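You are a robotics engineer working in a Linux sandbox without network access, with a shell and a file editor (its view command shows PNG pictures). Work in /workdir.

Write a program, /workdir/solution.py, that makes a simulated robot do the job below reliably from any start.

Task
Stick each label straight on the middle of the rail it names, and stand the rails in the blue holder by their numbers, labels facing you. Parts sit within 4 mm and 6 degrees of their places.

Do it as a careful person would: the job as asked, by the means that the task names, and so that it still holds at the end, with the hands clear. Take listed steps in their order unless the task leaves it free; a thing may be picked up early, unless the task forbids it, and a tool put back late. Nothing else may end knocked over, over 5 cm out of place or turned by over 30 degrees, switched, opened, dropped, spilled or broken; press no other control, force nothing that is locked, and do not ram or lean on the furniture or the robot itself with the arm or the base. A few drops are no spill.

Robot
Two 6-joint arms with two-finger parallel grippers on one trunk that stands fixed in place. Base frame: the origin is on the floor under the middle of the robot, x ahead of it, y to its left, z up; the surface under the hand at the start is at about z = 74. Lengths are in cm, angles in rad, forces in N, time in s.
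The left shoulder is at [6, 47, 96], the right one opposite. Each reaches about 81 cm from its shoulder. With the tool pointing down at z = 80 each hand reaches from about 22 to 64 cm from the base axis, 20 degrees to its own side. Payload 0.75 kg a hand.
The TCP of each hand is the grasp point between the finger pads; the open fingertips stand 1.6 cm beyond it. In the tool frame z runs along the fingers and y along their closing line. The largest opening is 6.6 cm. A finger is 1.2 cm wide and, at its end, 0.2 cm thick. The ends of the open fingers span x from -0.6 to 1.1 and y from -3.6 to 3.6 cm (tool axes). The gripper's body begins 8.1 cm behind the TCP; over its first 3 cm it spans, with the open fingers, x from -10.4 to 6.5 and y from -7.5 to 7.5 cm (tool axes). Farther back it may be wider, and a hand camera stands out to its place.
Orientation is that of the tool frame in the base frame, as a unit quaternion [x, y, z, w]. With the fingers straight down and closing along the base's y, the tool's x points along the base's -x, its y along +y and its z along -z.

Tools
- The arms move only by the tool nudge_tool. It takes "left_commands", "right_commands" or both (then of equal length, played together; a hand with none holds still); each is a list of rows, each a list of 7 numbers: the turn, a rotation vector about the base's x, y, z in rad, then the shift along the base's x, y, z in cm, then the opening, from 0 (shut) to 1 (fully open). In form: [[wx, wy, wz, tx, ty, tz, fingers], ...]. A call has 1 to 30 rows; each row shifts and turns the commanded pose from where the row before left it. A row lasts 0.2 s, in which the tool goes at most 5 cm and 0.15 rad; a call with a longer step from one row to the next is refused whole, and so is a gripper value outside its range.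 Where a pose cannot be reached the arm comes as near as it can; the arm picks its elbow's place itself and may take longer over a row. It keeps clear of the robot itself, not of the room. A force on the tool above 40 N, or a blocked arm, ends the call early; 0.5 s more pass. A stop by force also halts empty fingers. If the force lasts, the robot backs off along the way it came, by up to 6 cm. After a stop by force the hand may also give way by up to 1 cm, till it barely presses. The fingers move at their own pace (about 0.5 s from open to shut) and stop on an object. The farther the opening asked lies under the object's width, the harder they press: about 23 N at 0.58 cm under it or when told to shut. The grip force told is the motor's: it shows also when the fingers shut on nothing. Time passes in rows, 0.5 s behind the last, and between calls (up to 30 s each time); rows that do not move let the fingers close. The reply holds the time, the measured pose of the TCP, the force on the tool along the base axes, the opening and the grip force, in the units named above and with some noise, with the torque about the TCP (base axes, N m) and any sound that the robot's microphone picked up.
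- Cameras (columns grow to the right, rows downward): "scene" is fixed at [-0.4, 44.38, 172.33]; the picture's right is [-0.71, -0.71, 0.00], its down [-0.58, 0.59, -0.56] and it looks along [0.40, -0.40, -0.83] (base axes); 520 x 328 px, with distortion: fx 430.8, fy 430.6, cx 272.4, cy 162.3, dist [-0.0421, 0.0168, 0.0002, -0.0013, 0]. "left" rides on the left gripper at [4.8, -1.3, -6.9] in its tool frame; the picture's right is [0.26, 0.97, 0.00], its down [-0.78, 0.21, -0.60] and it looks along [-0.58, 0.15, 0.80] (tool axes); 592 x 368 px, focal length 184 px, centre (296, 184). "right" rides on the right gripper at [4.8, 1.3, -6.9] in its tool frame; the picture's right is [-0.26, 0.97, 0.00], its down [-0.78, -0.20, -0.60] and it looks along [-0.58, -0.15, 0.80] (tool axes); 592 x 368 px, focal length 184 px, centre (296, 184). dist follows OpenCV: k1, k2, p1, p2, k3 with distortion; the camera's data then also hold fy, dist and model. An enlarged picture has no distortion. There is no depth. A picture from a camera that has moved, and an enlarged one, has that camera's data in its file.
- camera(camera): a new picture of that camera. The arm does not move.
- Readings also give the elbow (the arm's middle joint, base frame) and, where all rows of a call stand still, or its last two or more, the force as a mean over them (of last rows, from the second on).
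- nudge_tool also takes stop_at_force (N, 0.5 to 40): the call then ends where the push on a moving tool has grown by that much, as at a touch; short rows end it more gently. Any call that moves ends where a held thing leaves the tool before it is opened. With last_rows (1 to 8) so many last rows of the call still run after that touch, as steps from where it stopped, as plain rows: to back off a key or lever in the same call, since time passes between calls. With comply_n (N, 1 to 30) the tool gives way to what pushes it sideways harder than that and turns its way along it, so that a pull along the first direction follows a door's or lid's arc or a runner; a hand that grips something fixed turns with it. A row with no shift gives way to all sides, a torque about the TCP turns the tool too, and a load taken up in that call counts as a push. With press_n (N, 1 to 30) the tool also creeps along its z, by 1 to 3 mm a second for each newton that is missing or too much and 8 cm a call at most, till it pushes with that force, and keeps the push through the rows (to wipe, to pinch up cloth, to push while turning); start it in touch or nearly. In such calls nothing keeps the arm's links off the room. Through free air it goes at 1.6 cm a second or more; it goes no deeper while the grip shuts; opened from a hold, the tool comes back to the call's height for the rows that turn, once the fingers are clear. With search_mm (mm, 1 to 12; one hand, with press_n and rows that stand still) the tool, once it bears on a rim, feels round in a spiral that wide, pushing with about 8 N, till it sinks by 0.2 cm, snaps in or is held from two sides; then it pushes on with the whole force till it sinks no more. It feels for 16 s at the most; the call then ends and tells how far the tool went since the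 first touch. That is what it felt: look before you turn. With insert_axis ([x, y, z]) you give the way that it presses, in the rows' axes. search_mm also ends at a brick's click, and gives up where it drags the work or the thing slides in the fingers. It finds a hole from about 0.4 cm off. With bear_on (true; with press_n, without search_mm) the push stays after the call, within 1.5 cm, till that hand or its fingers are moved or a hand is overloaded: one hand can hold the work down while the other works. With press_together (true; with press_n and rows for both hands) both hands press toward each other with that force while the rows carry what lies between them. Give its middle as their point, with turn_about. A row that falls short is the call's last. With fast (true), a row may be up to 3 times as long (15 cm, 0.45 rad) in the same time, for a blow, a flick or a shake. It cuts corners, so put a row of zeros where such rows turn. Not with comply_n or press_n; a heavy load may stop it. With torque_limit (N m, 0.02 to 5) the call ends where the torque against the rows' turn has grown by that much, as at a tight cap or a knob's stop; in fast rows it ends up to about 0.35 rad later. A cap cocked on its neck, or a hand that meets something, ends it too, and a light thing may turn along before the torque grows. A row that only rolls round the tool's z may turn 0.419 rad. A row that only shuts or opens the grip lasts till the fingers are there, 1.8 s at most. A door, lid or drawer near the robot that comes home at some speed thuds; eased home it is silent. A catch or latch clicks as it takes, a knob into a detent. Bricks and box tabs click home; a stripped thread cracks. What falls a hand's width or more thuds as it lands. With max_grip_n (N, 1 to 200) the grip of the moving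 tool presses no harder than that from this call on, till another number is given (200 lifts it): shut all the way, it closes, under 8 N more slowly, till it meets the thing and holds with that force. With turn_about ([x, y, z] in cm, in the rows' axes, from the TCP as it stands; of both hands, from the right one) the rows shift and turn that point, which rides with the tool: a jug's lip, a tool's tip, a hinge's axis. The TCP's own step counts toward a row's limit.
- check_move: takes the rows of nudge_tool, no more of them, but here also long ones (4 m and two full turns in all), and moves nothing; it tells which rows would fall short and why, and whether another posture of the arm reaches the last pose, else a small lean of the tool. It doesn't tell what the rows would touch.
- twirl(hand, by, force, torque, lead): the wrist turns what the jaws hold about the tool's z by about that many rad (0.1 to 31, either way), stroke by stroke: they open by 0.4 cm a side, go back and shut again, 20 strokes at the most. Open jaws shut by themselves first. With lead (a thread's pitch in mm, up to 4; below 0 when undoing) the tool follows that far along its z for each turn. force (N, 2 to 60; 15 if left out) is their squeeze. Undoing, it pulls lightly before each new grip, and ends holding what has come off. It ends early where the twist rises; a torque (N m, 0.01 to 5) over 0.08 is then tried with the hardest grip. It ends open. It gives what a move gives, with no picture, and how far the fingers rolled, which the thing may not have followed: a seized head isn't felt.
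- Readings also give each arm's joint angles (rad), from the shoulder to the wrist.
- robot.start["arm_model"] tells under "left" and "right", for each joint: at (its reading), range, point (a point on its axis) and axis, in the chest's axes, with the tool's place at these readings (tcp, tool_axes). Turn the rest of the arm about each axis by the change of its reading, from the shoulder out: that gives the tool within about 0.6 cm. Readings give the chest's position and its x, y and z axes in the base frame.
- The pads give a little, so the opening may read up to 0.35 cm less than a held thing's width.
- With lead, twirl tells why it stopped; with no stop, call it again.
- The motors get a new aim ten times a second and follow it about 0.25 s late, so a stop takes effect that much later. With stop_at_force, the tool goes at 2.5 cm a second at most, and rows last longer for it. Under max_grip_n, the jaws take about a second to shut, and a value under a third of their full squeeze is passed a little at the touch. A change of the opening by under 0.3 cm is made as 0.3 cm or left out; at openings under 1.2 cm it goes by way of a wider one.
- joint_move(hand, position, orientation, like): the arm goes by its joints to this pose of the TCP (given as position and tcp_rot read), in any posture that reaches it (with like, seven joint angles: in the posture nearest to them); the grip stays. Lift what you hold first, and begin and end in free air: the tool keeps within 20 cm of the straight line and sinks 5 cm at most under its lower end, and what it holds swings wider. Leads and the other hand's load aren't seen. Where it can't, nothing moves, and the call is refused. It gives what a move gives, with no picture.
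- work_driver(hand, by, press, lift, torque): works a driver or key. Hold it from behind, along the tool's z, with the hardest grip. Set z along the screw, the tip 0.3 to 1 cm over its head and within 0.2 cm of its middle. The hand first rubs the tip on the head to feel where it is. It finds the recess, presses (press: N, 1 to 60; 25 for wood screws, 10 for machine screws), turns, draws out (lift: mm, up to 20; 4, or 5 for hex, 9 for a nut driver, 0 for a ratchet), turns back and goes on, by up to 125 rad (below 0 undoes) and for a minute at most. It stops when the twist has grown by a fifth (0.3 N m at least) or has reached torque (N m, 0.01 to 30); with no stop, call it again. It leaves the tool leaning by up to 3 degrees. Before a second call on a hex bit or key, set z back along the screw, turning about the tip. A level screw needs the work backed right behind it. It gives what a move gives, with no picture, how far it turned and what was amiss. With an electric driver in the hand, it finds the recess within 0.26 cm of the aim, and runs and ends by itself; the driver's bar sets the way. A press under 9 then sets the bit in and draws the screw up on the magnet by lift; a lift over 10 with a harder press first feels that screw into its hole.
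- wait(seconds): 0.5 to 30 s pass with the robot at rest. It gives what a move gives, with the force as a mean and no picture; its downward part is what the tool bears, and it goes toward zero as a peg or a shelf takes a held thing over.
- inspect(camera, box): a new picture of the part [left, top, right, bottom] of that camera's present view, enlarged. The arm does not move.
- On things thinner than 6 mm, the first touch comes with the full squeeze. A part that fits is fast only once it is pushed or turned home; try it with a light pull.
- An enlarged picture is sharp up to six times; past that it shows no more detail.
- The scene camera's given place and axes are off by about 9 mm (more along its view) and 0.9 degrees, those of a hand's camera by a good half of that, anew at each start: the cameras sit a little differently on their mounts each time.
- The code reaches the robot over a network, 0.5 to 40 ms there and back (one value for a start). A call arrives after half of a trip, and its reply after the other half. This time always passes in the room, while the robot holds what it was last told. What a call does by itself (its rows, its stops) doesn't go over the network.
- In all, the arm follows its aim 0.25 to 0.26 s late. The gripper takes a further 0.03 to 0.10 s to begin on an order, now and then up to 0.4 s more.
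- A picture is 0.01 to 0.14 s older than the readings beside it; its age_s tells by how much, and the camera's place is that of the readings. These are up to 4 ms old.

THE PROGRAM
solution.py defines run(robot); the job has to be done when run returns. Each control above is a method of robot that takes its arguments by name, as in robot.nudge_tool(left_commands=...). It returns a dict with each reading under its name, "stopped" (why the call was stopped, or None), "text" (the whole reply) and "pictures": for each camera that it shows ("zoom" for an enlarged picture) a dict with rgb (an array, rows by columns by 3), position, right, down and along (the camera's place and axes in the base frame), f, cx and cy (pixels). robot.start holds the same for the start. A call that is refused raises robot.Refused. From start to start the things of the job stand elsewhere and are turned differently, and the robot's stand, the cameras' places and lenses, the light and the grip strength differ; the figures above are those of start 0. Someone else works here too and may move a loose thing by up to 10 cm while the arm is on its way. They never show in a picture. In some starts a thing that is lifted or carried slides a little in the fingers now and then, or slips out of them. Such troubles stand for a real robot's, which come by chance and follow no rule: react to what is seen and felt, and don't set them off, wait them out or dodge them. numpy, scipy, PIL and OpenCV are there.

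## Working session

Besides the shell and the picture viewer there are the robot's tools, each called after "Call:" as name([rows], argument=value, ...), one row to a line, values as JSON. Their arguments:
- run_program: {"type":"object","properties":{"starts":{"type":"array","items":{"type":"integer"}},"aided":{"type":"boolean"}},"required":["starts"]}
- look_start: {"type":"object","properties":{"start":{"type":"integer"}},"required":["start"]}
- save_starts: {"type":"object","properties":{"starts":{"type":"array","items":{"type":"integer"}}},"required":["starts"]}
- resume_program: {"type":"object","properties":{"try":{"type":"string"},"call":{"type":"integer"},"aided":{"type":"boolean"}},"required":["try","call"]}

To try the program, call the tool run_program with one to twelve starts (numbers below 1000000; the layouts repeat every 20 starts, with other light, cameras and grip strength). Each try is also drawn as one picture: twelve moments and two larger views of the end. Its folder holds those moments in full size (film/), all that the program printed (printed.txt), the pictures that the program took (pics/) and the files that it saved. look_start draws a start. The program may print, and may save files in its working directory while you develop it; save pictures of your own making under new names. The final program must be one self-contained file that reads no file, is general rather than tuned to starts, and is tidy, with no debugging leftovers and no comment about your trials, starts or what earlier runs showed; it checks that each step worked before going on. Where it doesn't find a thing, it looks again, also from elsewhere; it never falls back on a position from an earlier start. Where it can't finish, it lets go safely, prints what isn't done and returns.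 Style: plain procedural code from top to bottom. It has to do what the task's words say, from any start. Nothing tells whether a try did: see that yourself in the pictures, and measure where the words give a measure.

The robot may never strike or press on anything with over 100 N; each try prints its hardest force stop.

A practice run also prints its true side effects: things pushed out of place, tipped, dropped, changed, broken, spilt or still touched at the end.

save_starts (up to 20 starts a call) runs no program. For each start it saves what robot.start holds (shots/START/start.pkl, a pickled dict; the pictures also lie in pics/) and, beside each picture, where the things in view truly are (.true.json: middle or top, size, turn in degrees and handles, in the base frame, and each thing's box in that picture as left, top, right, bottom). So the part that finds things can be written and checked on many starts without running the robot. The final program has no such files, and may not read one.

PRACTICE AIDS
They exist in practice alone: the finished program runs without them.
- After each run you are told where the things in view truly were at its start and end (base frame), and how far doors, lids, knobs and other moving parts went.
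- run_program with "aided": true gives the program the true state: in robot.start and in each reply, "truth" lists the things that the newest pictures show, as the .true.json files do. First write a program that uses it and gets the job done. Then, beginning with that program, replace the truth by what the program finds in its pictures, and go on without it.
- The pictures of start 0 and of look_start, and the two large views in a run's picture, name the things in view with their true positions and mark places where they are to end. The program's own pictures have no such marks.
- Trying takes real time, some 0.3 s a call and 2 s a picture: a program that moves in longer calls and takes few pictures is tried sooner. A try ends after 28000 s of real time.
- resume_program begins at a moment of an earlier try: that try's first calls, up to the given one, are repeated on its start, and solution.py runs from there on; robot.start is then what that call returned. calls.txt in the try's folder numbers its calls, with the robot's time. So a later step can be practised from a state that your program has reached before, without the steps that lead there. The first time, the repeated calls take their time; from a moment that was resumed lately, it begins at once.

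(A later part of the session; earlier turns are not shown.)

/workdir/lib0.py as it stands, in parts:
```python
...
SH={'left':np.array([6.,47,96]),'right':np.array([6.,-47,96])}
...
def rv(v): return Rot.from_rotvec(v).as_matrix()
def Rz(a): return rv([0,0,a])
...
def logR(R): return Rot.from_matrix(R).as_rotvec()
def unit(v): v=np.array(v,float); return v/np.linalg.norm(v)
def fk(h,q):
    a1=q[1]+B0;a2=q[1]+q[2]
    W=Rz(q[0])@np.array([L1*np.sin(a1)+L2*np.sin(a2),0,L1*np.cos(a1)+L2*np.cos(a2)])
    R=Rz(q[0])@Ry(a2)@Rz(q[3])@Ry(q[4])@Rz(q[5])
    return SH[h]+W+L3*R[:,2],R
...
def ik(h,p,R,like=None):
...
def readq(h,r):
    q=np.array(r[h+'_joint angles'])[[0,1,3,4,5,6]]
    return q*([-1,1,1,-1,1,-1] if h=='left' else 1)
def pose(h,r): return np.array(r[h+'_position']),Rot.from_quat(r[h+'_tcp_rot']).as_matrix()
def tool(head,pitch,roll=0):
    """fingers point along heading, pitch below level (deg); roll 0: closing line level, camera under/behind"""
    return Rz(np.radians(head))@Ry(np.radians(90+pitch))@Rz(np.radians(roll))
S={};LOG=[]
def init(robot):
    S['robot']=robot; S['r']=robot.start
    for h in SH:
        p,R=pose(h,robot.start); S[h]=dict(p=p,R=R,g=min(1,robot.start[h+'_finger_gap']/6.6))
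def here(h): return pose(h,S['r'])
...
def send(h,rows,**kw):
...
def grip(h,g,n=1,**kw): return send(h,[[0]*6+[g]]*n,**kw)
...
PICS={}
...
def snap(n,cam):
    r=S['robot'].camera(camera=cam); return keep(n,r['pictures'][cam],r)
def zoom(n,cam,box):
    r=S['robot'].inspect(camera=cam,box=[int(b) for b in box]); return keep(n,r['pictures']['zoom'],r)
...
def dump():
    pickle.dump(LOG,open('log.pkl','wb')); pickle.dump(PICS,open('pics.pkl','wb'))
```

View /workdir/v/m1.png

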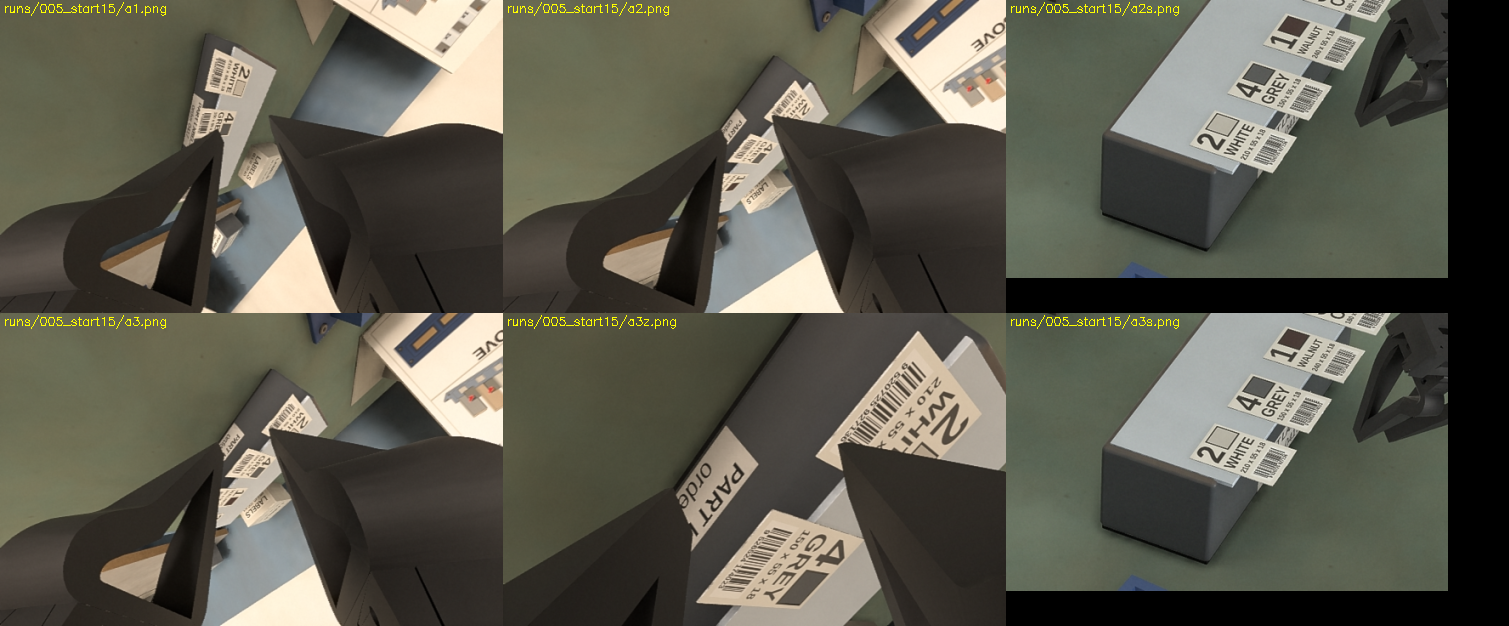

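```bash
cd /workdir; cat > an2.py <<'E'
from lib0 import *
im=cv2.imread('runs/004_start15/d1z.png')
src=np.float32([[878,952],[1003,934],[1009,1086],[903,1100]])-[592,736]
dst=np.float32([[2,-3],[-2,-3],[-2,3],[2,3]]); dst=np.float32(np.c_[dst[:,0]*60+200,-dst[:,1]*60+240])
H=cv2.getPerspectiveTransform(np.float32(src),dst); o=cv2.warpPerspective(im,H,(800,480),flags=cv2.INTER_CUBIC)
f=cv2.imread('runs/004_start15/f_open.png')
f=cv2.resize(np.clip(f*1.8,0,255).astype(np.uint8)[100:260,180:440],None,fx=3,fy=3,interpolation=cv2.INTER_CUBIC)
cv2.imwrite('v/m1.png',np.hstack([o,f]))
import json,glob
for s in range(20):
    T={}
    for f in glob.glob(f'shots/{s}/pics/*.true.json'):
        for t in json.load(open(f))['things']: T[t['name']]=t
    L=[T[n+' rail label'] for n in ('white','grey','walnut','oak') if n+' rail label' in T]
    c=np.array([l['centre'] for l in L]); y=L[0]['yaw']; R=Rz(np.radians(y))
    d=T.get('part label dispenser')
    print(s,y,c[0,:2],c[-1,:2],((c-c[0])@R)[1:,:2].ravel().round(1),None if d is None else ((c.mean(0)-d['centre'])@R).round(2))
E
python3 an2.py
```

```text
0 -115.0 [ 35.8 -29.1] [ 28.2 -45.5] [ 6.1 -0.  12.  -0.  18.1  0. ] [ 0.08 -4.19  3.9 ]
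1 -116.0 [ 30.2 -43. ] [ 22.5 -59.2] [ 6.   0.  11.9  0.2 17.9  0.2] [ 0.03 -4.16  3.9 ]
2 -82.0 [ 45.  -48.8] [ 47.5 -66.6] [ 6.  -0.  11.9  0.  18.  -0. ] None
3 -67.0 [ 31.  -35.1] [ 37.9 -51.8] [ 6.1 -0.1 12.  -0.1 18.1 -0.2] [-0.08 -4.15  3.9 ]
4 -96.0 [ 32.2 -38.5] [ 30.2 -56.4] [ 5.9 -0.1 12.  -0.  18.  -0.1] [-0.04 -4.13  3.9 ]
5 -83.0 [ 28.5 -35.3] [ 30.6 -53.2] [ 6.  -0.  12.1 -0.1 18.  -0.1] None
6 -85.0 [ 28.5 -40.8] [ 30.2 -58.8] [ 6.   0.1 12.1  0.  18.1  0.1] None
7 -87.0 [ 46.7 -50.8] [ 47.6 -68.8] [ 6. -0. 12. -0. 18. -0.] None
8 -83.0 [ 35.7 -39.7] [ 37.8 -57.6] [ 5.9 -0.  12.  -0.1 18.  -0.1] None
9 -107.0 [ 30.4 -47.5] [ 25.1 -64.7] [ 6.1 -0.  12.   0.  18.  -0. ] [ 0.03 -4.12  3.9 ]
10 -103.0 [ 32.5 -36.3] [ 28.4 -53.8] [ 6.1 -0.  12.  -0.1 18.  -0.1] [ 0.02 -4.18  3.9 ]
11 -56.0 [ 24.3 -49.3] [ 34.3 -64.3] [ 6.   0.  12.  -0.  18.  -0.1] [-0.04 -4.17  3.9 ]
12 -104.0 [ 48.3 -38. ] [ 43.8 -55.4] [ 6.  -0.1 12.  -0.1 18.  -0.2] None
13 -70.0 [ 45.3 -43.7] [ 51.5 -60.6] [ 6.1  0.  12.1  0.1 18.   0. ] None
14 -71.0 [ 35.5 -33.6] [ 41.3 -50.6] [ 5.9 -0.  11.9 -0.1 18.  -0.1] None
15 -85.0 [ 52.4 -34.1] [ 54. -52.] [ 6.  -0.  12.1  0.  18.   0. ] [ 0.02 -4.12  3.9 ]
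16 -82.0 [ 32.6 -34. ] [ 35.2 -51.8] [ 6.   0.1 11.9  0.  18.   0.1] None
17 -107.0 [ 46.9 -50.1] [ 41.6 -67.3] [ 6.  -0.1 12.  -0.1 18.  -0. ] None
18 -97.0 [ 45.2 -44.2] [ 43. -62.] [ 5.9  0.  12.  -0.  17.9 -0. ] [ 0.   -4.13  3.9 ]
19 -65.0 [ 32.6 -47. ] [ 40.2 -63.3] [ 6. -0. 12.  0. 18. -0.] None
```

View /workdir/v/m1.png

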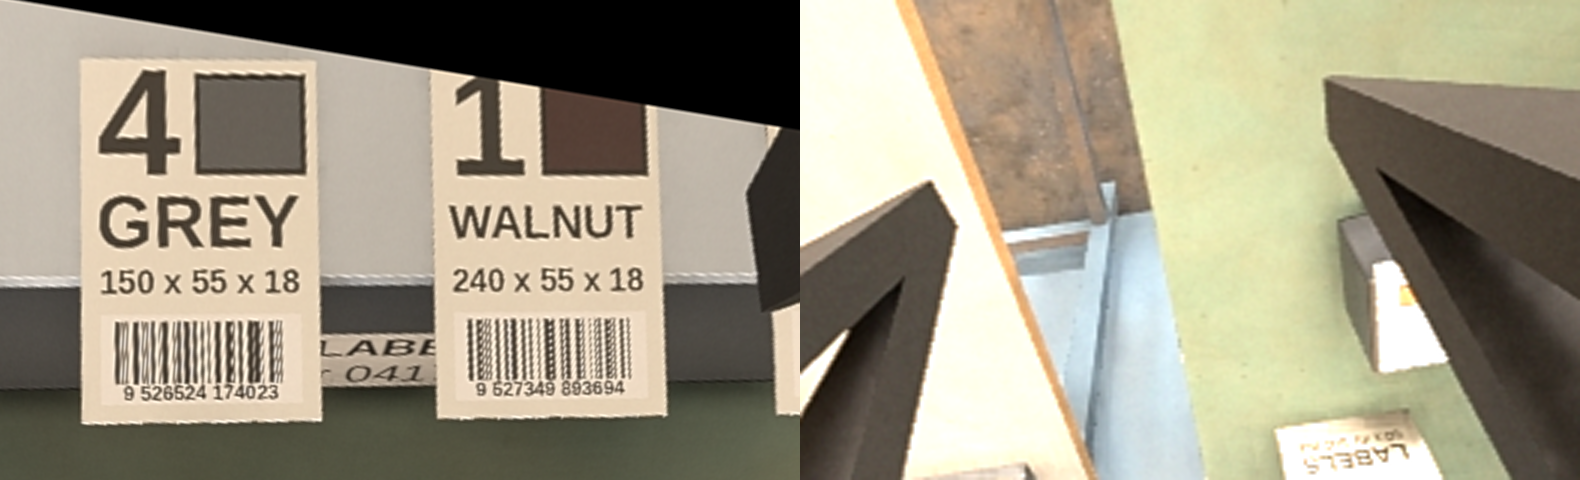

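```bash
cd /workdir; cat > vis0.py <<'E'
def frame(R=np.eye(3),p=(0,0,0)):
    T=np.eye(4); T[:3,:3]=R; T[:3,3]=p; return T
inv=np.linalg.inv
def app(T,P): return np.asarray(P,float)@T[:3,:3].T+T[:3,3]
def camT(pic):
    U,_,V=np.linalg.svd(np.stack([pic['right'],pic['down'],pic['along']],1)); return frame(U@V,pic['position'])
def pix(pic,P):
    C=app(inv(camT(pic)),P); z=np.maximum(C[...,2:],.5)
    return pic['f']*C[...,:2]/z+[pic['cx']-.5,pic['cy']-.5]
def logimg(pic):
    if 'log' not in pic: pic['log']=np.log(cv2.GaussianBlur(pic['rgb'].astype(np.float32),(0,0),.7)+12)
    return pic['log']
def sample(img,uv):
    uv=uv.astype(np.float32); return cv2.remap(img,uv[...,0],uv[...,1],cv2.INTER_LINEAR,borderMode=cv2.BORDER_REPLICATE)
def outline(corners,sign,step=.25,margin=.15,sides=None):
    """rows: point, tangent, inward direction, polarity"""
    C=np.array(corners,float); out=[]
    for k in (range(len(C)) if sides is None else sides):
        a,b=C[k],C[(k+1)%len(C)]; L=np.linalg.norm(b-a); t=(b-a)/L; n=C.mean(0)-a; n=unit(n-(n@t)*t)
        for s in np.linspace(margin,L-margin,max(2,int(L/step))): out.append(np.r_[a+s*t,t,n,sign])
    return np.array(out)
def rect(x0,x1,y0,y1,z=0): return [(x0,y0,z),(x1,y0,z),(x1,y1,z),(x0,y1,z)]
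def find_edges(pic,M,T,radius,hide=None):
    P=app(T,M[:,:3]); uv=pix(pic,P); t=pix(pic,app(T,M[:,:3]+.01*M[:,3:6]))-uv
    n=np.c_[-t[:,1],t[:,0]]/(np.linalg.norm(t,axis=1)[:,None]+1e-9)
    n*=np.where(((pix(pic,app(T,M[:,:3]+.01*M[:,6:9]))-uv)*n).sum(1)<0,-1,1)[:,None]
    H,W=pic['rgb'].shape[:2]; s=np.arange(-radius-1,radius+1.01,.5)
    tt=np.c_[n[:,1],-n[:,0]]
    prof=sum(sample(logimg(pic),uv[:,None]+s[None,:,None]*n[:,None]+k*tt[:,None]) for k in(-1.5,0,1.5))/3
    lin=np.exp(prof); g=(lin[:,4:]-lin[:,:-4])/lin.mean(1,keepdims=True); s=s[2:-2]
    m=np.sqrt((g**2).mean(2)); m=np.where(M[:,9:10]*g.mean(2)<0,0,m)
    k=np.argmax(np.sqrt(m)*(1-.4*(s/radius)**2),1); k=np.clip(k,1,len(s)-2); i=np.arange(len(M))
    for _ in range(2): k=np.clip(k+np.sign(m[i,k+1]-m[i,k-1]).astype(int)*(np.maximum(m[i,k+1],m[i,k-1])>m[i,k]),1,len(s)-2)
    a,b,c=m[i,k-1],m[i,k],m[i,k+1]
    d=s[k]+.25*np.clip((a-c)/np.minimum(a-2*b+c,-1e-6),-1,1)
    q=uv+d[:,None]*n
    seen=(uv.min(1)>2)&(uv[:,0]<W-3)&(uv[:,1]<H-3)&(app(inv(camT(pic)),P)[:,2]>1)
    if hide is not None: seen&=(sample(hide,q[:,None])[:,0]==0)&(sample(hide,uv[:,None])[:,0]==0)
    w=seen*(b>=np.maximum(a,c))*np.clip((b-.03)/.1,0,1)
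    return q,n,w,seen
def fit(pic,M,T0,radii=(8,5,3,2),sig=(2.,.1),hide=None,prior=None):
    T=T0.copy(); prior=T0 if prior is None else prior
    Wp=np.diag(1/np.repeat(sig,3)**2) if len(sig)==2 else np.diag(1/np.array(sig)**2)
    for radius in radii:
        q,n,w,seen=find_edges(pic,M,T,radius,hide)
        res=lambda T:((pix(pic,app(T,M[:,:3]))-q)*n).sum(1)
        for it in range(4):
            e=res(T); J=np.stack([(res(T@frame(rv(d[3:]),d[:3]))-e)/1e-3 for d in np.eye(6)*1e-3],1)
            c=max(.7,radius*(.6,.4,.3,.25)[it]); ww=w/(1+(e/c)**2)**2/(4*c*c)
            D=inv(prior)@T; x=np.r_[D[:3,3],logR(D[:3,:3])]
            A=J.T@(J*ww[:,None])+Wp; d=-np.linalg.solve(A,J.T@(ww*e)+Wp@x); T=T@frame(rv(d[3:]),d[:3])
    e=res(T); good=(w>.2)&(np.abs(e)<1.2)
    return T,dict(n=int(good.sum()),share=good.sum()/max(1,seen.sum()),sd=np.sqrt(np.diag(inv(A))),q=q,good=good,seen=seen,A=A,rms=np.sqrt((e[good]**2).mean()) if good.any() else 9)
def draw(pic,M,T,info=None,k=1):
    im=cv2.resize(pic['rgb'][...,::-1],None,fx=k,fy=k,interpolation=cv2.INTER_CUBIC)
    for j,u in enumerate(pix(pic,app(T,M[:,:3]))):
        col=(0,255,255) if info is None else (0,255,0) if info['good'][j] else (0,0,255) if info['seen'][j] else (255,0,0)
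        if np.abs(u).max()<3000: cv2.circle(im,tuple(int(x) for x in ((u+.5)*k-.5)*16),12,col,-1,cv2.LINE_AA,4)
    return im
LABEL=np.vstack([outline(rect(-2,2,-3,3),1),outline(rect(-.07,1.75,1.07,2.78),-1)])
def shifted(M,d): M=M.copy(); M[:,:3]+=d; return M
def labels_model(slots): return np.vstack([shifted(LABEL,(6*k-9,0,0)) for k in slots])
def rectify(pic,T,x0,x1,y0,y1,ppc,img=None):
    X,Y=np.meshgrid(np.arange(x0,x1,1/ppc)+.5/ppc,np.arange(y0,y1,1/ppc)+.5/ppc)
    uv=pix(pic,app(T,np.stack([X,Y,0*X],-1))); return sample(pic['rgb'] if img is None else img,uv)
E
cat > an3.py <<'E'
from lib0 import *
exec(open('vis0.py').read())
P=pickle.load(open('runs/005_start15/pics.pkl','rb')); P.update({'x'+k:v for k,v in pickle.load(open('runs/004_start15/pics.pkl','rb')).items()})
T0=frame(Rz(np.radians(-85)),(53.2,-43.08,81.55)); M=labels_model(range(4)); ims=[]
for n in ['a0','a1','a2','a3z','xd1','xd1z']:
    pic=P[n]; best=None
    for dx in np.arange(-2,2.1,1):
        for dy in np.arange(-2,2.1,1):
            T,i=fit(pic,M,T0@frame(p=(dx,dy,0)),radii=np.array([8,5,3,2,2])*(2 if 'z' in n else 1))
            if best is None or i['n']>best[1]['n']: best=T,i
    T,i=best; E=T0@inv(T); p,R=pose('right',pic['r'])
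    print(n,i['n'],round(i['share'],2),round(i['rms'],2),'rot err',np.degrees(logR(E[:3,:3])),'tcp err',app(E,p)-p,'sd',i['sd'])
    ims.append(draw(pic,M,T,i))
cv2.imwrite('v/m1.png',np.vstack([np.hstack(ims[:3]),np.hstack(ims[3:])]))
E
time python3 an3.py
```

```text
Traceback (most recent call last):
  File "/workdir/an3.py", line 11, in <module>
    T,i=best; E=T0@inv(T); p,R=pose('right',pic['r'])
                               ~~~~^^^^^^^^^^^^^^^^^^
  File "/workdir/lib0.py", line 30, in pose
    def pose(h,r): return np.array(r[h+'_position']),Rot.from_quat(r[h+'_tcp_rot']).as_matrix()
                                   ~^^^^^^^^^^^^^^^
KeyError: 'right_position'

real	0m1.057s
user	0m1.063s
sys	0m0.085s
```

View /workdir/v/m1.png

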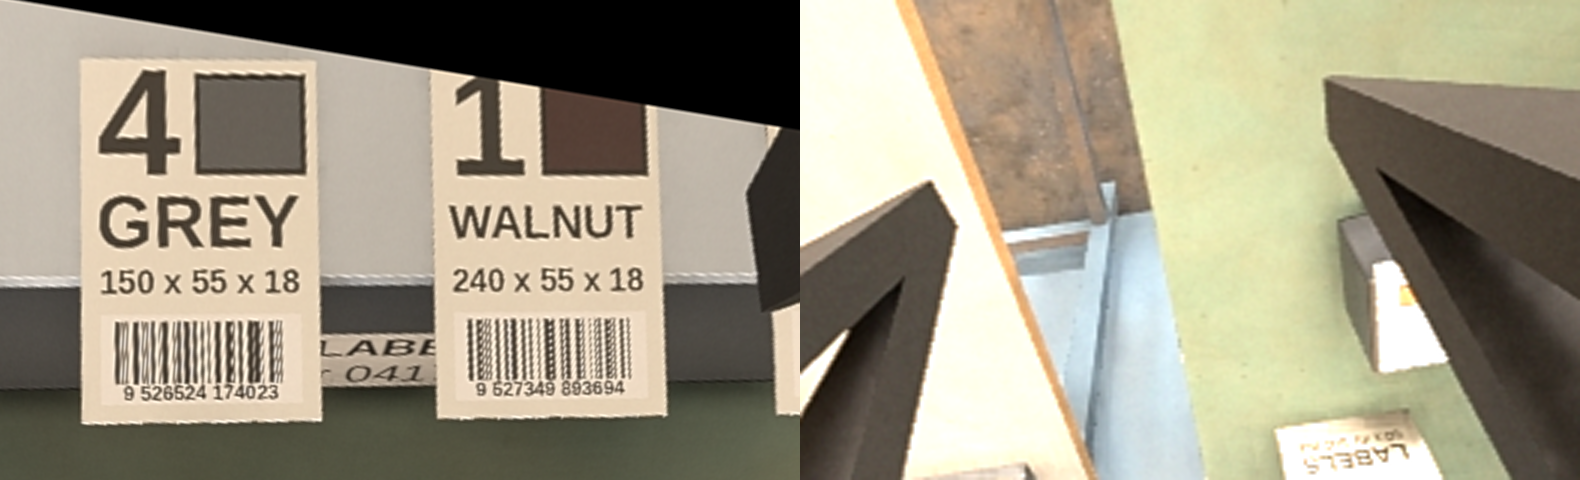

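```bash
cd /workdir; sed -i "s/p,R=pose('right',pic\['r'\])/p=app(camT(pic)@inv(MNT),(0,0,0))/; s/^T0=/d=pickle.load(open('shots\/15\/start.pkl','rb')); MNT=inv(frame(*pose('right',d)[::-1]))@camT(d['pictures']['right']); print(MNT)\nT0=/" an3.py; time python3 an3.py
```

```text
[[-0.257 -0.776 -0.576  4.902]
 [ 0.966 -0.207 -0.153  1.275]
 [ 0.    -0.596  0.803 -7.   ]
 [ 0.     0.     0.     1.   ]]
a0 350 0.83 0.39 rot err [-2.977  0.265  4.602] tcp err [ 0.902  0.395 -0.189] sd [0.022 0.053 0.057 0.011 0.007 0.006]
a1 202 0.48 0.45 rot err [-3.941 -0.485  3.979] tcp err [ 0.772 -0.063 -0.061] sd [0.022 0.075 0.074 0.012 0.009 0.007]
a2 134 0.32 0.58 rot err [3.764 0.343 4.224] tcp err [ 0.146 -0.053  0.891] sd [0.034 0.118 0.065 0.014 0.006 0.011]
a3z 56 0.26 0.61 rot err [-4.497  0.559 -0.468] tcp err [0.504 1.691 0.363] sd [0.027 0.085 0.05  0.008 0.008 0.011]
xd1 305 0.72 0.38 rot err [-1.277  0.641  4.994] tcp err [ 0.74   0.227 -0.373] sd [0.018 0.026 0.046 0.011 0.007 0.004]
xd1z 231 0.75 0.28 rot err [-1.205  0.381  4.997] tcp err [ 0.654  0.209 -0.338] sd [0.009 0.017 0.029 0.007 0.006 0.003]
real	0m3.826s
user	0m3.675s
sys	0m0.069s
```

View /workdir/v/m1.png

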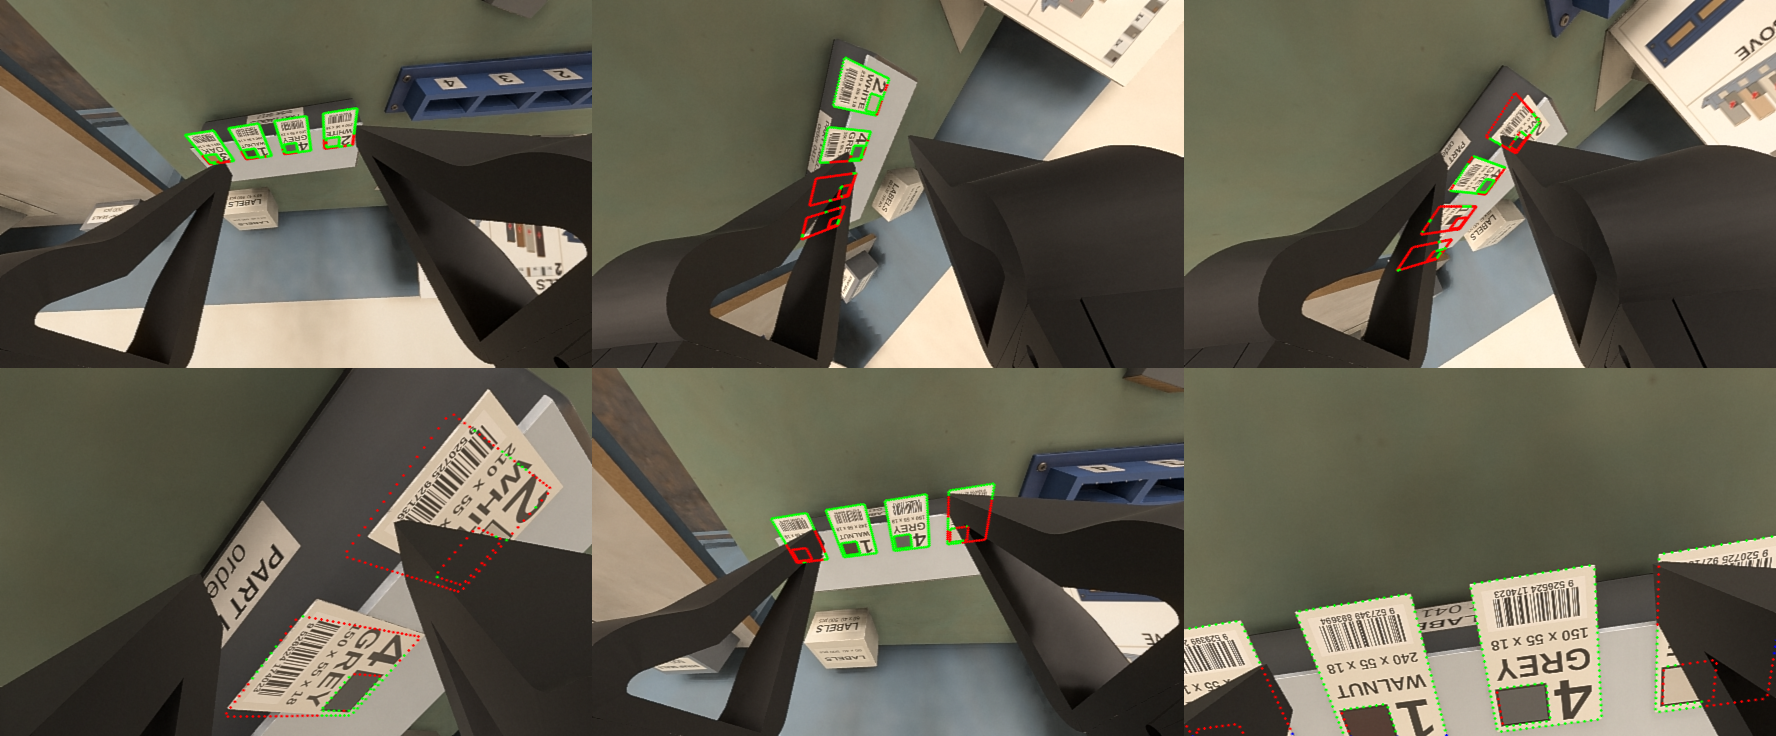

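```bash
cd /workdir; cat > an4.py <<'E'
from lib0 import *
exec(open('vis0.py').read())
d=pickle.load(open('shots/15/start.pkl','rb')); MNT=inv(frame(*pose('right',d)[::-1]))@camT(d['pictures']['right'])
def bp(X,Y,y):
    u,v=(X-800)/3+180,Y/3+100; r=MNT[:3,:3]@[(u-296)/183.9,(v-184)/183.9,1]; return MNT[:3,3]+r*(y-MNT[1,3])/r[1]
for p in [(1326,78),(1328,142),(1510,478),(1568,178),(1381,170)]: print(bp(*p,3.3))
for p in [(931,181),(958,225),(903,478),(800,268),(905,277)]: print(bp(*p,-3.3))
# mean start picture: the fingers stay, the rest averages out
for h in('right','left'):
    A=np.array([pickle.load(open(f'shots/{s}/start.pkl','rb'))['pictures'][h]['rgb'] for s in range(20)])
    m=(A.max(3)<75).mean(0); cv2.imwrite(f'v/mean_{h}.png',m*255)
cv2.imwrite('v/m1.png',np.hstack([cv2.imread(f'v/mean_{h}.png') for h in('right','left')]))
E
python3 an4.py
```

```text
[1.148 3.3   1.982]
[-0.138  3.3    2.198]
[-0.532  3.3   -4.141]
[ 2.685  3.3   -4.068]
[ 0.862  3.3   -0.672]
[ 1.519 -3.3    0.938]
[ 0.585 -3.3    0.995]
[-0.443 -3.3   -3.168]
[ 2.307 -3.3   -2.326]
[ 1.032 -3.3   -0.967][ WARN:0@0.446] global loadsave.cpp:1063 imwrite_ Unsupported depth image for selected encoder is fallbacked to CV_8U.
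```

View /workdir/v/m1.png

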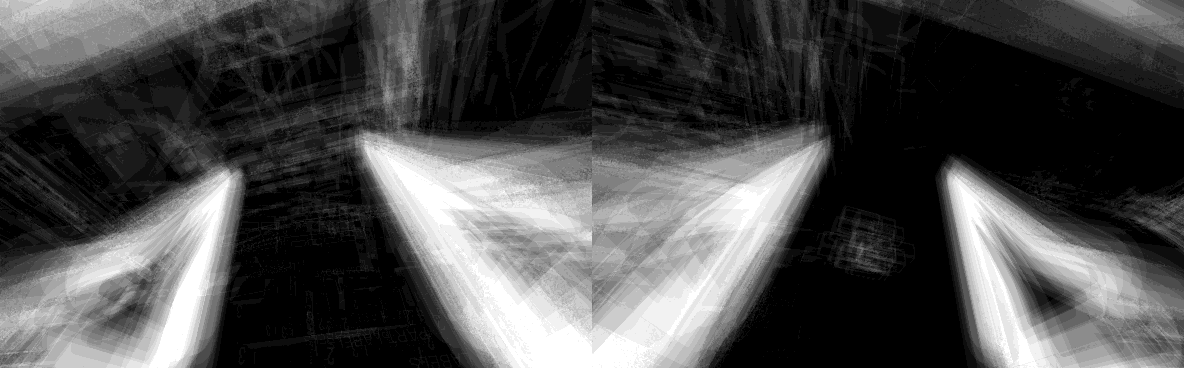

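```bash
cd /workdir; cat >> lib0.py <<'E'
LIM=np.array([[-3.05,3.05],[-1.81,1.22],[.04,3.1],[-3.05,3.05],[-1.83,2.19],[-3.05,3.05]])
def goq(h,q1,g=None,**kw):
    a=S[h]; q0=ik(h,a['p'],a['R'],readq(h,S['r']))
    for n in range(1,120):
        P=[fk(h,q0+(q1-q0)*k/n) for k in range(n+1)]
        rows=[list(logR(b[1]@c[1].T))+list(b[0]-c[0])+[a['g'] if g is None else g] for c,b in zip(P,P[1:])]
        A=np.array(rows)
        if np.linalg.norm(A[:,:3],axis=1).max()<.14 and np.linalg.norm(A[:,3:6],axis=1).max()<4.5 and np.abs(q1-q0).max()/n<.2: break
    return send(h,rows,**kw)
def keep(n,pic,r):
    cv2.imwrite(n+'.png',pic['rgb'][...,::-1]); PICS[n]=dict(pic,r={k:v for k,v in S['r'].items() if k!='pictures'},truth=r.get('truth'))
    return pic
E
cat > exp.py <<'E'
def run(robot):
    init(robot); TR={t['name']:t for t in robot.start['truth']}
    rng=np.random.default_rng(1)
    try:
        for h,y in(('right',-35),('left',40)):
            goq(h,ik(h,np.array([38,y,100.]),tool(0,95)))
        for h in('right','left'):
            for g in(1,.7,.45,.2,0):
                grip(h,g,2); zoom(f'f_{h}_{g}',h,[148,92,444,276])
            grip(h,1)
        for h,names in(('right',['grey rail label','walnut rail label','grey rail','grey rail label','walnut rail']),('left',['white rail','oak rail','walnut rail'])):
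            k=0
            while k<(25 if h=='right' else 12):
                c=np.array(TR[names[k%len(names)]]['centre']); rad=np.degrees(np.arctan2(*(c-SH[h])[1::-1]))
                R=tool(rad+rng.uniform(-70,70),rng.uniform(50,100),rng.choice([0,90,90,-90])+rng.uniform(-20,20))
                p=c-R@np.array([2,0,rng.uniform(11,20)]); q=ik(h,p,R)
                if q is None or (q<LIM[:,0]).any() or (q>LIM[:,1]).any() or q[4]<.4 or p[2]<91 or p[0]<28 or p[0]>48 or abs(q[3])>1.5: continue
                goq(h,q); r=robot.wait(seconds=.5); S['r']=r; snap(f'k_{h}_{k}',h); k+=1
                e=np.abs(readq(h,r)-q).max()
                if e>.04: print(h,k,'missed',q,readq(h,r)); S[h]['p'],S[h]['R']=here(h)
            goq(h,ik(h,np.array([32,SH[h][1],105.]),tool(0,90)))
    finally: dump()
E
cat lib0.py exp.py > solution.py
```

```text
(no output)
```

Call:
run_program(starts=[15,3,17], aided=true)

```text
start 15: the program ran to its end; ended at 192 s after 140 calls; force stops 0; side effects: none; picture: runs/006_start15/film.png
truly, at the start (base frame, cm): walnut rail middle [38.2, 10.9, 74.9], turned -69.0 degrees; walnut rail label middle [53.5, -46.1, 81.6], turned -85.0 degrees; white rail middle [52.8, 35.5, 74.9], turned -64.0 degrees; white rail label middle [52.4, -34.1, 81.6], turned -85.0 degrees; oak rail middle [46.0, 22.5, 74.9], turned -88.0 degrees; oak rail label middle [54.0, -52.0, 81.6], turned -85.0 degrees; grey rail middle [35.9, -14.4, 74.9], turned 74.0 degrees; grey rail label middle [52.9, -40.1, 81.6], turned -85.0 degrees; part label dispenser middle [57.3, -42.7, 77.7], turned -85.0 degrees; spare band roll middle [40.0, -98.5, 75.1], turned -90.0 degrees
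truly, at the end (base frame, cm): walnut rail middle [38.2, 10.9, 74.9], turned -69.0 degrees; walnut rail label middle [53.5, -46.1, 81.6], turned -85.0 degrees; white rail middle [52.8, 35.5, 74.9], turned -64.0 degrees; white rail label middle [52.4, -34.1, 81.6], turned -85.0 degrees; oak rail middle [46.0, 22.5, 74.9], turned -88.0 degrees; oak rail label middle [54.0, -52.0, 81.6], turned -85.0 degrees; grey rail middle [35.9, -14.4, 74.9], turned 74.0 degrees; grey rail label middle [52.9, -40.1, 81.6], turned -85.0 degrees; part label dispenser middle [57.3, -42.7, 77.7], turned -85.0 degrees
right 1 missed [ 0.365  0.062  2.104 -0.644  0.656  2.801] [ 0.363  0.065  2.075 -0.609  0.702  2.763]
right 9 missed [ 0.344  0.049  2.154 -0.734  0.469  0.795] [ 0.339  0.077  2.138 -0.677  0.476  0.731]
right 10 missed [ 1.303  0.909  0.683 -0.444  1.417  2.929] [ 1.304  0.967  0.569 -0.443  1.518  2.899]
right 13 missed [ 0.314  0.117  2.089  0.818  0.941 -1.612] [ 0.325  0.108  2.07   0.766  0.969 -1.534]
right 17 missed [-0.097 -0.071  2.17   0.219  0.5    1.053] [-0.073 -0.044  2.145  0.171  0.524  1.107]

start 3: the program crashed; ended at 39 s after 40 calls; force stops 0; side effects: none; picture: runs/006_start3/film.png
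truly, at the start (base frame, cm): walnut rail middle [43.4, -1.5, 74.9], turned -97.0 degrees; walnut rail label middle [35.6, -46.2, 81.6], turned -67.0 degrees; white rail middle [51.2, 17.5, 74.9], turned -88.0 degrees; white rail label middle [31.0, -35.1, 81.6], turned -67.0 degrees; oak rail middle [38.2, 8.6, 74.9], turned -89.0 degrees; oak rail label middle [37.9, -51.8, 81.6], turned -67.0 degrees; grey rail middle [36.5, -17.1, 74.9], turned 59.0 degrees; grey rail label middle [33.3, -40.7, 81.6], turned -67.0 degrees; part label dispenser middle [38.3, -41.9, 77.7], turned -67.0 degrees
truly, at the end (base frame, cm): walnut rail middle [43.4, -1.5, 74.9], turned -97.0 degrees; walnut rail label middle [35.6, -46.2, 81.6], turned -67.0 degrees; white rail middle [51.2, 17.5, 74.9], turned -88.0 degrees; white rail label middle [31.0, -35.1, 81.6], turned -67.0 degrees; oak rail middle [38.2, 8.6, 74.9], turned -89.0 degrees; oak rail label middle [37.9, -51.8, 81.6], turned -67.0 degrees; grey rail middle [36.5, -17.1, 74.9], turned 59.0 degrees; grey rail label middle [33.3, -40.7, 81.6], turned -67.0 degrees; part label dispenser middle [38.3, -41.9, 77.7], turned -67.0 degrees; labelling leaflet middle [71.6, -32.8, 87.3], turned -82.0 degrees
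right 5 missed [ 0.912  1.017  0.304  0.006  1.801 -1.763] [ 0.885  1.04   0.225  0.     1.883 -1.581]
Traceback (most recent call last):
  File "solution.py", line 110, in run
    goq(h,q); r=robot.wait(seconds=.5); S['r']=r; snap(f'k_{h}_{k}',h); k+=1
    ~~~^^^^^
  File "solution.py", line 85, in goq
    P=[fk(h,q0+(q1-q0)*k/n) for k in range(n+1)]
                ~~^~~
TypeError: unsupported operand type(s) for -: 'float' and 'NoneType'

start 17: the program ran to its end; ended at 212 s after 139 calls; force stops 0; side effects: none; picture: runs/006_start17/film.png
truly, at the start (base frame, cm): walnut rail middle [44.0, -0.3, 74.9], turned -93.0 degrees; walnut rail label middle [43.3, -61.5, 81.6], turned -107.0 degrees; white rail middle [48.3, 25.1, 74.9], turned 67.0 degrees; white rail label middle [46.9, -50.1, 81.6], turned -107.0 degrees; oak rail middle [37.7, 7.9, 74.9], turned -87.0 degrees; oak rail label middle [41.6, -67.3, 81.6], turned -107.0 degrees; grey rail middle [34.4, -21.7, 74.9], turned 1.0 degrees; grey rail label middle [45.1, -55.8, 81.6], turned -107.0 degrees; labelling leaflet middle [68.9, -11.1, 87.3], turned -88.0 degrees
truly, at the end (base frame, cm): walnut rail middle [44.0, -0.3, 74.9], turned -93.0 degrees; walnut rail label middle [43.3, -61.5, 81.6], turned -107.0 degrees; white rail middle [48.3, 25.1, 74.9], turned 67.0 degrees; white rail label middle [46.9, -50.1, 81.6], turned -107.0 degrees; oak rail middle [37.7, 7.9, 74.9], turned -87.0 degrees; oak rail label middle [41.6, -67.3, 81.6], turned -107.0 degrees; grey rail middle [34.4, -21.7, 74.9], turned 1.0 degrees; grey rail label middle [45.1, -55.8, 81.6], turned -107.0 degrees; part label dispenser middle [48.2, -59.9, 77.7], turned -107.0 degrees
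right 3 missed [ 0.774  0.103  1.847  0.006  1.172 -1.749] [ 0.764  0.127  1.815  0.017  1.22  -1.761]
right 5 missed [0.779 0.974 0.432 0.149 1.632 0.449] [0.794 1.084 0.229 0.122 1.763 0.471]
right 6 missed [-0.165 -0.16   1.999 -0.01   1.05  -1.779] [-0.162 -0.129  1.939  0.003  1.126 -1.784]
right 10 missed [ 0.856  1.002  0.423  0.07   1.61  -0.32 ] [ 0.86   1.04   0.349  0.042  1.663 -0.311]
right 13 missed [ 0.696  0.001  2.012 -0.022  1.012  1.803] [ 0.705  0.016  1.99  -0.04   1.058  1.813]
right 17 missed [-0.315  0.145  1.546 -0.008  1.438 -1.291] [-0.305  0.19   1.506 -0.009  1.497 -1.281]
right 18 missed [0.672 0.156 1.875 0.004 1.087 1.436] [ 0.675  0.178  1.824 -0.017  1.182  1.438]
right 24 missed [-0.214  0.092  1.903  0.043  1.061 -2.331] [-0.194  0.115  1.871  0.017  1.119 -2.283]
left 1 missed [-0.126  0.251  1.824 -0.531  1.038 -3.013] [-0.136  0.251  1.806 -0.501  1.079 -3.042]
left 3 missed [-1.241  0.549  1.405  0.711  1.023 -1.274] [-1.227  0.564  1.363  0.672  1.059 -1.23 ]
left 9 missed [-0.889  0.871  0.639 -0.041  1.569  2.476] [-0.888  0.913  0.572 -0.044  1.628  2.466]
left 10 missed [-0.537  0.443  1.436  0.039  1.206  0.827] [-0.552  0.475  1.405  0.063  1.248  0.822]
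left 11 missed [-0.816  0.607  1.077 -0.048  1.518 -1.95 ] [-0.815  0.651  0.977 -0.035  1.63  -1.96 ]
```

```bash
cd /workdir; cat > an1.py <<'E'
import sys; from lib0 import *
L=pickle.load(open(sys.argv[1]+'/log.pkl','rb'))
t0=0;keys=set()
for h,p,R,r in L:
    pm,Rm=pose(h,r); ex={k:v for k,v in r.items() if k not in L[0][3] and 'mean' not in k and 'allow' not in k}
    if r['time']<float(sys.argv[2]): print(h,round(r['time']-t0,1),(p-pm).round(2),logR(R@Rm.T),np.array(r[h+'_ft_force']),ex)
    t0=r['time']
print(L[3][3]['text'][:50])
E
python3 an1.py runs/006_start17 100
```

```text
right 1.4 [-0.13 -0.47  0.  ] [ 0.004 -0.007  0.002] [6.5 2.9 0.7] {}
left 1.9 [-0.27  0.06  0.23] [ 0.004 -0.009 -0.008] [ 6.7 -1.4  0.4] {}
right 0.9 [-0.06 -0.44  0.01] [ 0.    -0.009  0.002] [6.4 2.2 0.5] {}
right 1.1 [-0.05 -0.43  0.  ] [-0.006 -0.009  0.002] [7.6 2.5 2.6] {}
right 1.2 [-0.07 -0.39  0.01] [-0.002 -0.009  0.002] [5.8 1.9 1. ] {}
right 1.2 [-0.05 -0.42  0.  ] [-0.004 -0.009  0.004] [ 5.6  2.7 -0.6] {}
right 1.1 [-0.05 -0.38  0.  ] [-0.002 -0.009  0.004] [ 5.9  2.2 -0.2] {}
right 1.1 [-0.05 -0.38  0.  ] [-0.002 -0.009  0.006] [5.8 2.4 0.1] {}
left 0.9 [-0.24  0.06  0.26] [ 0.004 -0.009 -0.006] [ 6.7 -1.5  0.6] {}
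left 1.2 [-0.23  0.1   0.26] [ 0.012 -0.011 -0.005] [ 6.  -1.5  0.6] {}
left 1.1 [-0.18  0.08  0.27] [ 0.012 -0.015 -0.005] [ 2.  -0.6 -1.4] {}
left 1.2 [-0.18  0.09  0.27] [ 0.012 -0.015 -0.003] [ 3.5 -1.1  0.4] {}
left 1.1 [-0.14  0.03  0.23] [ 0.008 -0.013 -0.002] [ 1.4 -0.1 -1.8] {}
left 1.2 [-0.14  0.04  0.23] [ 0.01  -0.013 -0.   ] [ 4.1 -1.1  0. ] {}
right 1.7 [0.27 0.12 0.  ] [-0.014 -0.006  0.004] [-6.   1.8 -1.1] {}
right 2.3 [-0.36 -0.11  0.54] [-0.024 -0.012  0.001] [ 8.5 -2.7  0.5] {}
right 5.0 [-0.09  0.12  0.05] [ 0.021 -0.039  0.003] [5.  5.1 0.3] {}
right 4.6 [ 0.32 -0.18 -0.13] [ 0.025 -0.014 -0.009] [-6.5  0.4 -0.9] {}
right 4.2 [ 0.56 -0.32  0.32] [ 0.043 -0.001 -0.009] [-3.  -2.3  1. ] {}
right 4.4 [-0.38 -0.26 -0.6 ] [-0.021 -0.043  0.001] [ 5.  -2.2  1.7] {}
right 2.2 [-0.06  0.19 -0.26] [-0.003  0.017  0.001] [-6.3  2.4 -2.5] {}
right 3.5 [-0.03  0.15 -0.63] [-0.024  0.003  0.001] [0.4 0.7 3.2] {}
right 7.0 [0.29 0.17 0.62] [ 0.007 -0.051 -0.007] [ 1.4 -0.7 -2.8] {}
right 5.2 [ 0.27 -0.09  0.07] [ 0.028  0.008 -0.001] [-7.1 -7.5 -1.7] {}
right 5.2 [-0.11 -0.05  0.06] [ 0.009 -0.022 -0.004] [ 5.7 -2.8  0.2] {}
right 4.7 [ 0.29 -0.47 -0.14] [-0.014 -0.003 -0.005] [-4.3  4.6 -1.3] {}
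right 5.6 [ 0.23  0.09 -0.05] [ 0.035 -0.02  -0.005] [ 4.5  4.5 -1. ] {}
right 3.4 [0.14 0.05 0.02] [-0.026 -0.005 -0.003] [ 6.3 -2.7  0.8] {}
right 5.4 [0.2  0.09 0.44] [-0.006 -0.025 -0.017] [-3.9 -8.2  0.6] {}
right 5.2 [-0.25 -0.13  0.49] [-0.003  0.007 -0.001] [ 6.9 -2.1  0.3] {}
right 5.6 [-0.1  -0.35  0.67] [-0.019 -0.063  0.003] [ 2.9 -0.9 -2.9] {}
right 4.3 [ 0.04  0.37 -0.62] [ 0.055 -0.037 -0.009] [ 6.5  5.  -0.6] {}
time: 5.3
left_position: [38.24, 39.94, 99.74]
lef
```

```bash
cd /workdir; python3 - <<'E'
import cv2,numpy as np
fs=[f'runs/006_start17/f_right_{g}.png' for g in (1,0.45,0.2)]+[f'runs/006_start17/f_left_{g}.png' for g in (0.7,0.45,0)]
ims=[(255*(cv2.imread(f)/255.)**.6).astype(np.uint8) for f in fs]
cv2.imwrite('v/m1.png',np.vstack([np.hstack(ims[:3]),np.hstack(ims[3:])]))
import pickle
P=pickle.load(open('runs/006_start17/pics.pkl','rb'))
for k,v in P.items():
    if k[0]=='f': print(k,v['f'],v['cx'],v['cy'],v['r'][k.split('_')[1]+'_finger_gap'])
E
```

```text
f_right_1 367.9 296.0 184.0 6.6
f_right_0.7 367.9 296.0 184.0 4.6
f_right_0.45 367.9 296.0 184.0 3.0
f_right_0.2 367.9 296.0 184.0 1.3
f_right_0 367.9 296.0 184.0 0.0
f_left_1 367.9 296.0 184.0 6.6
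f_left_0.7 367.9 296.0 184.0 4.6
f_left_0.45 367.9 296.0 184.0 3.0
f_left_0.2 367.9 296.0 184.0 1.3
f_left_0 367.9 296.0 184.0 0.0
```

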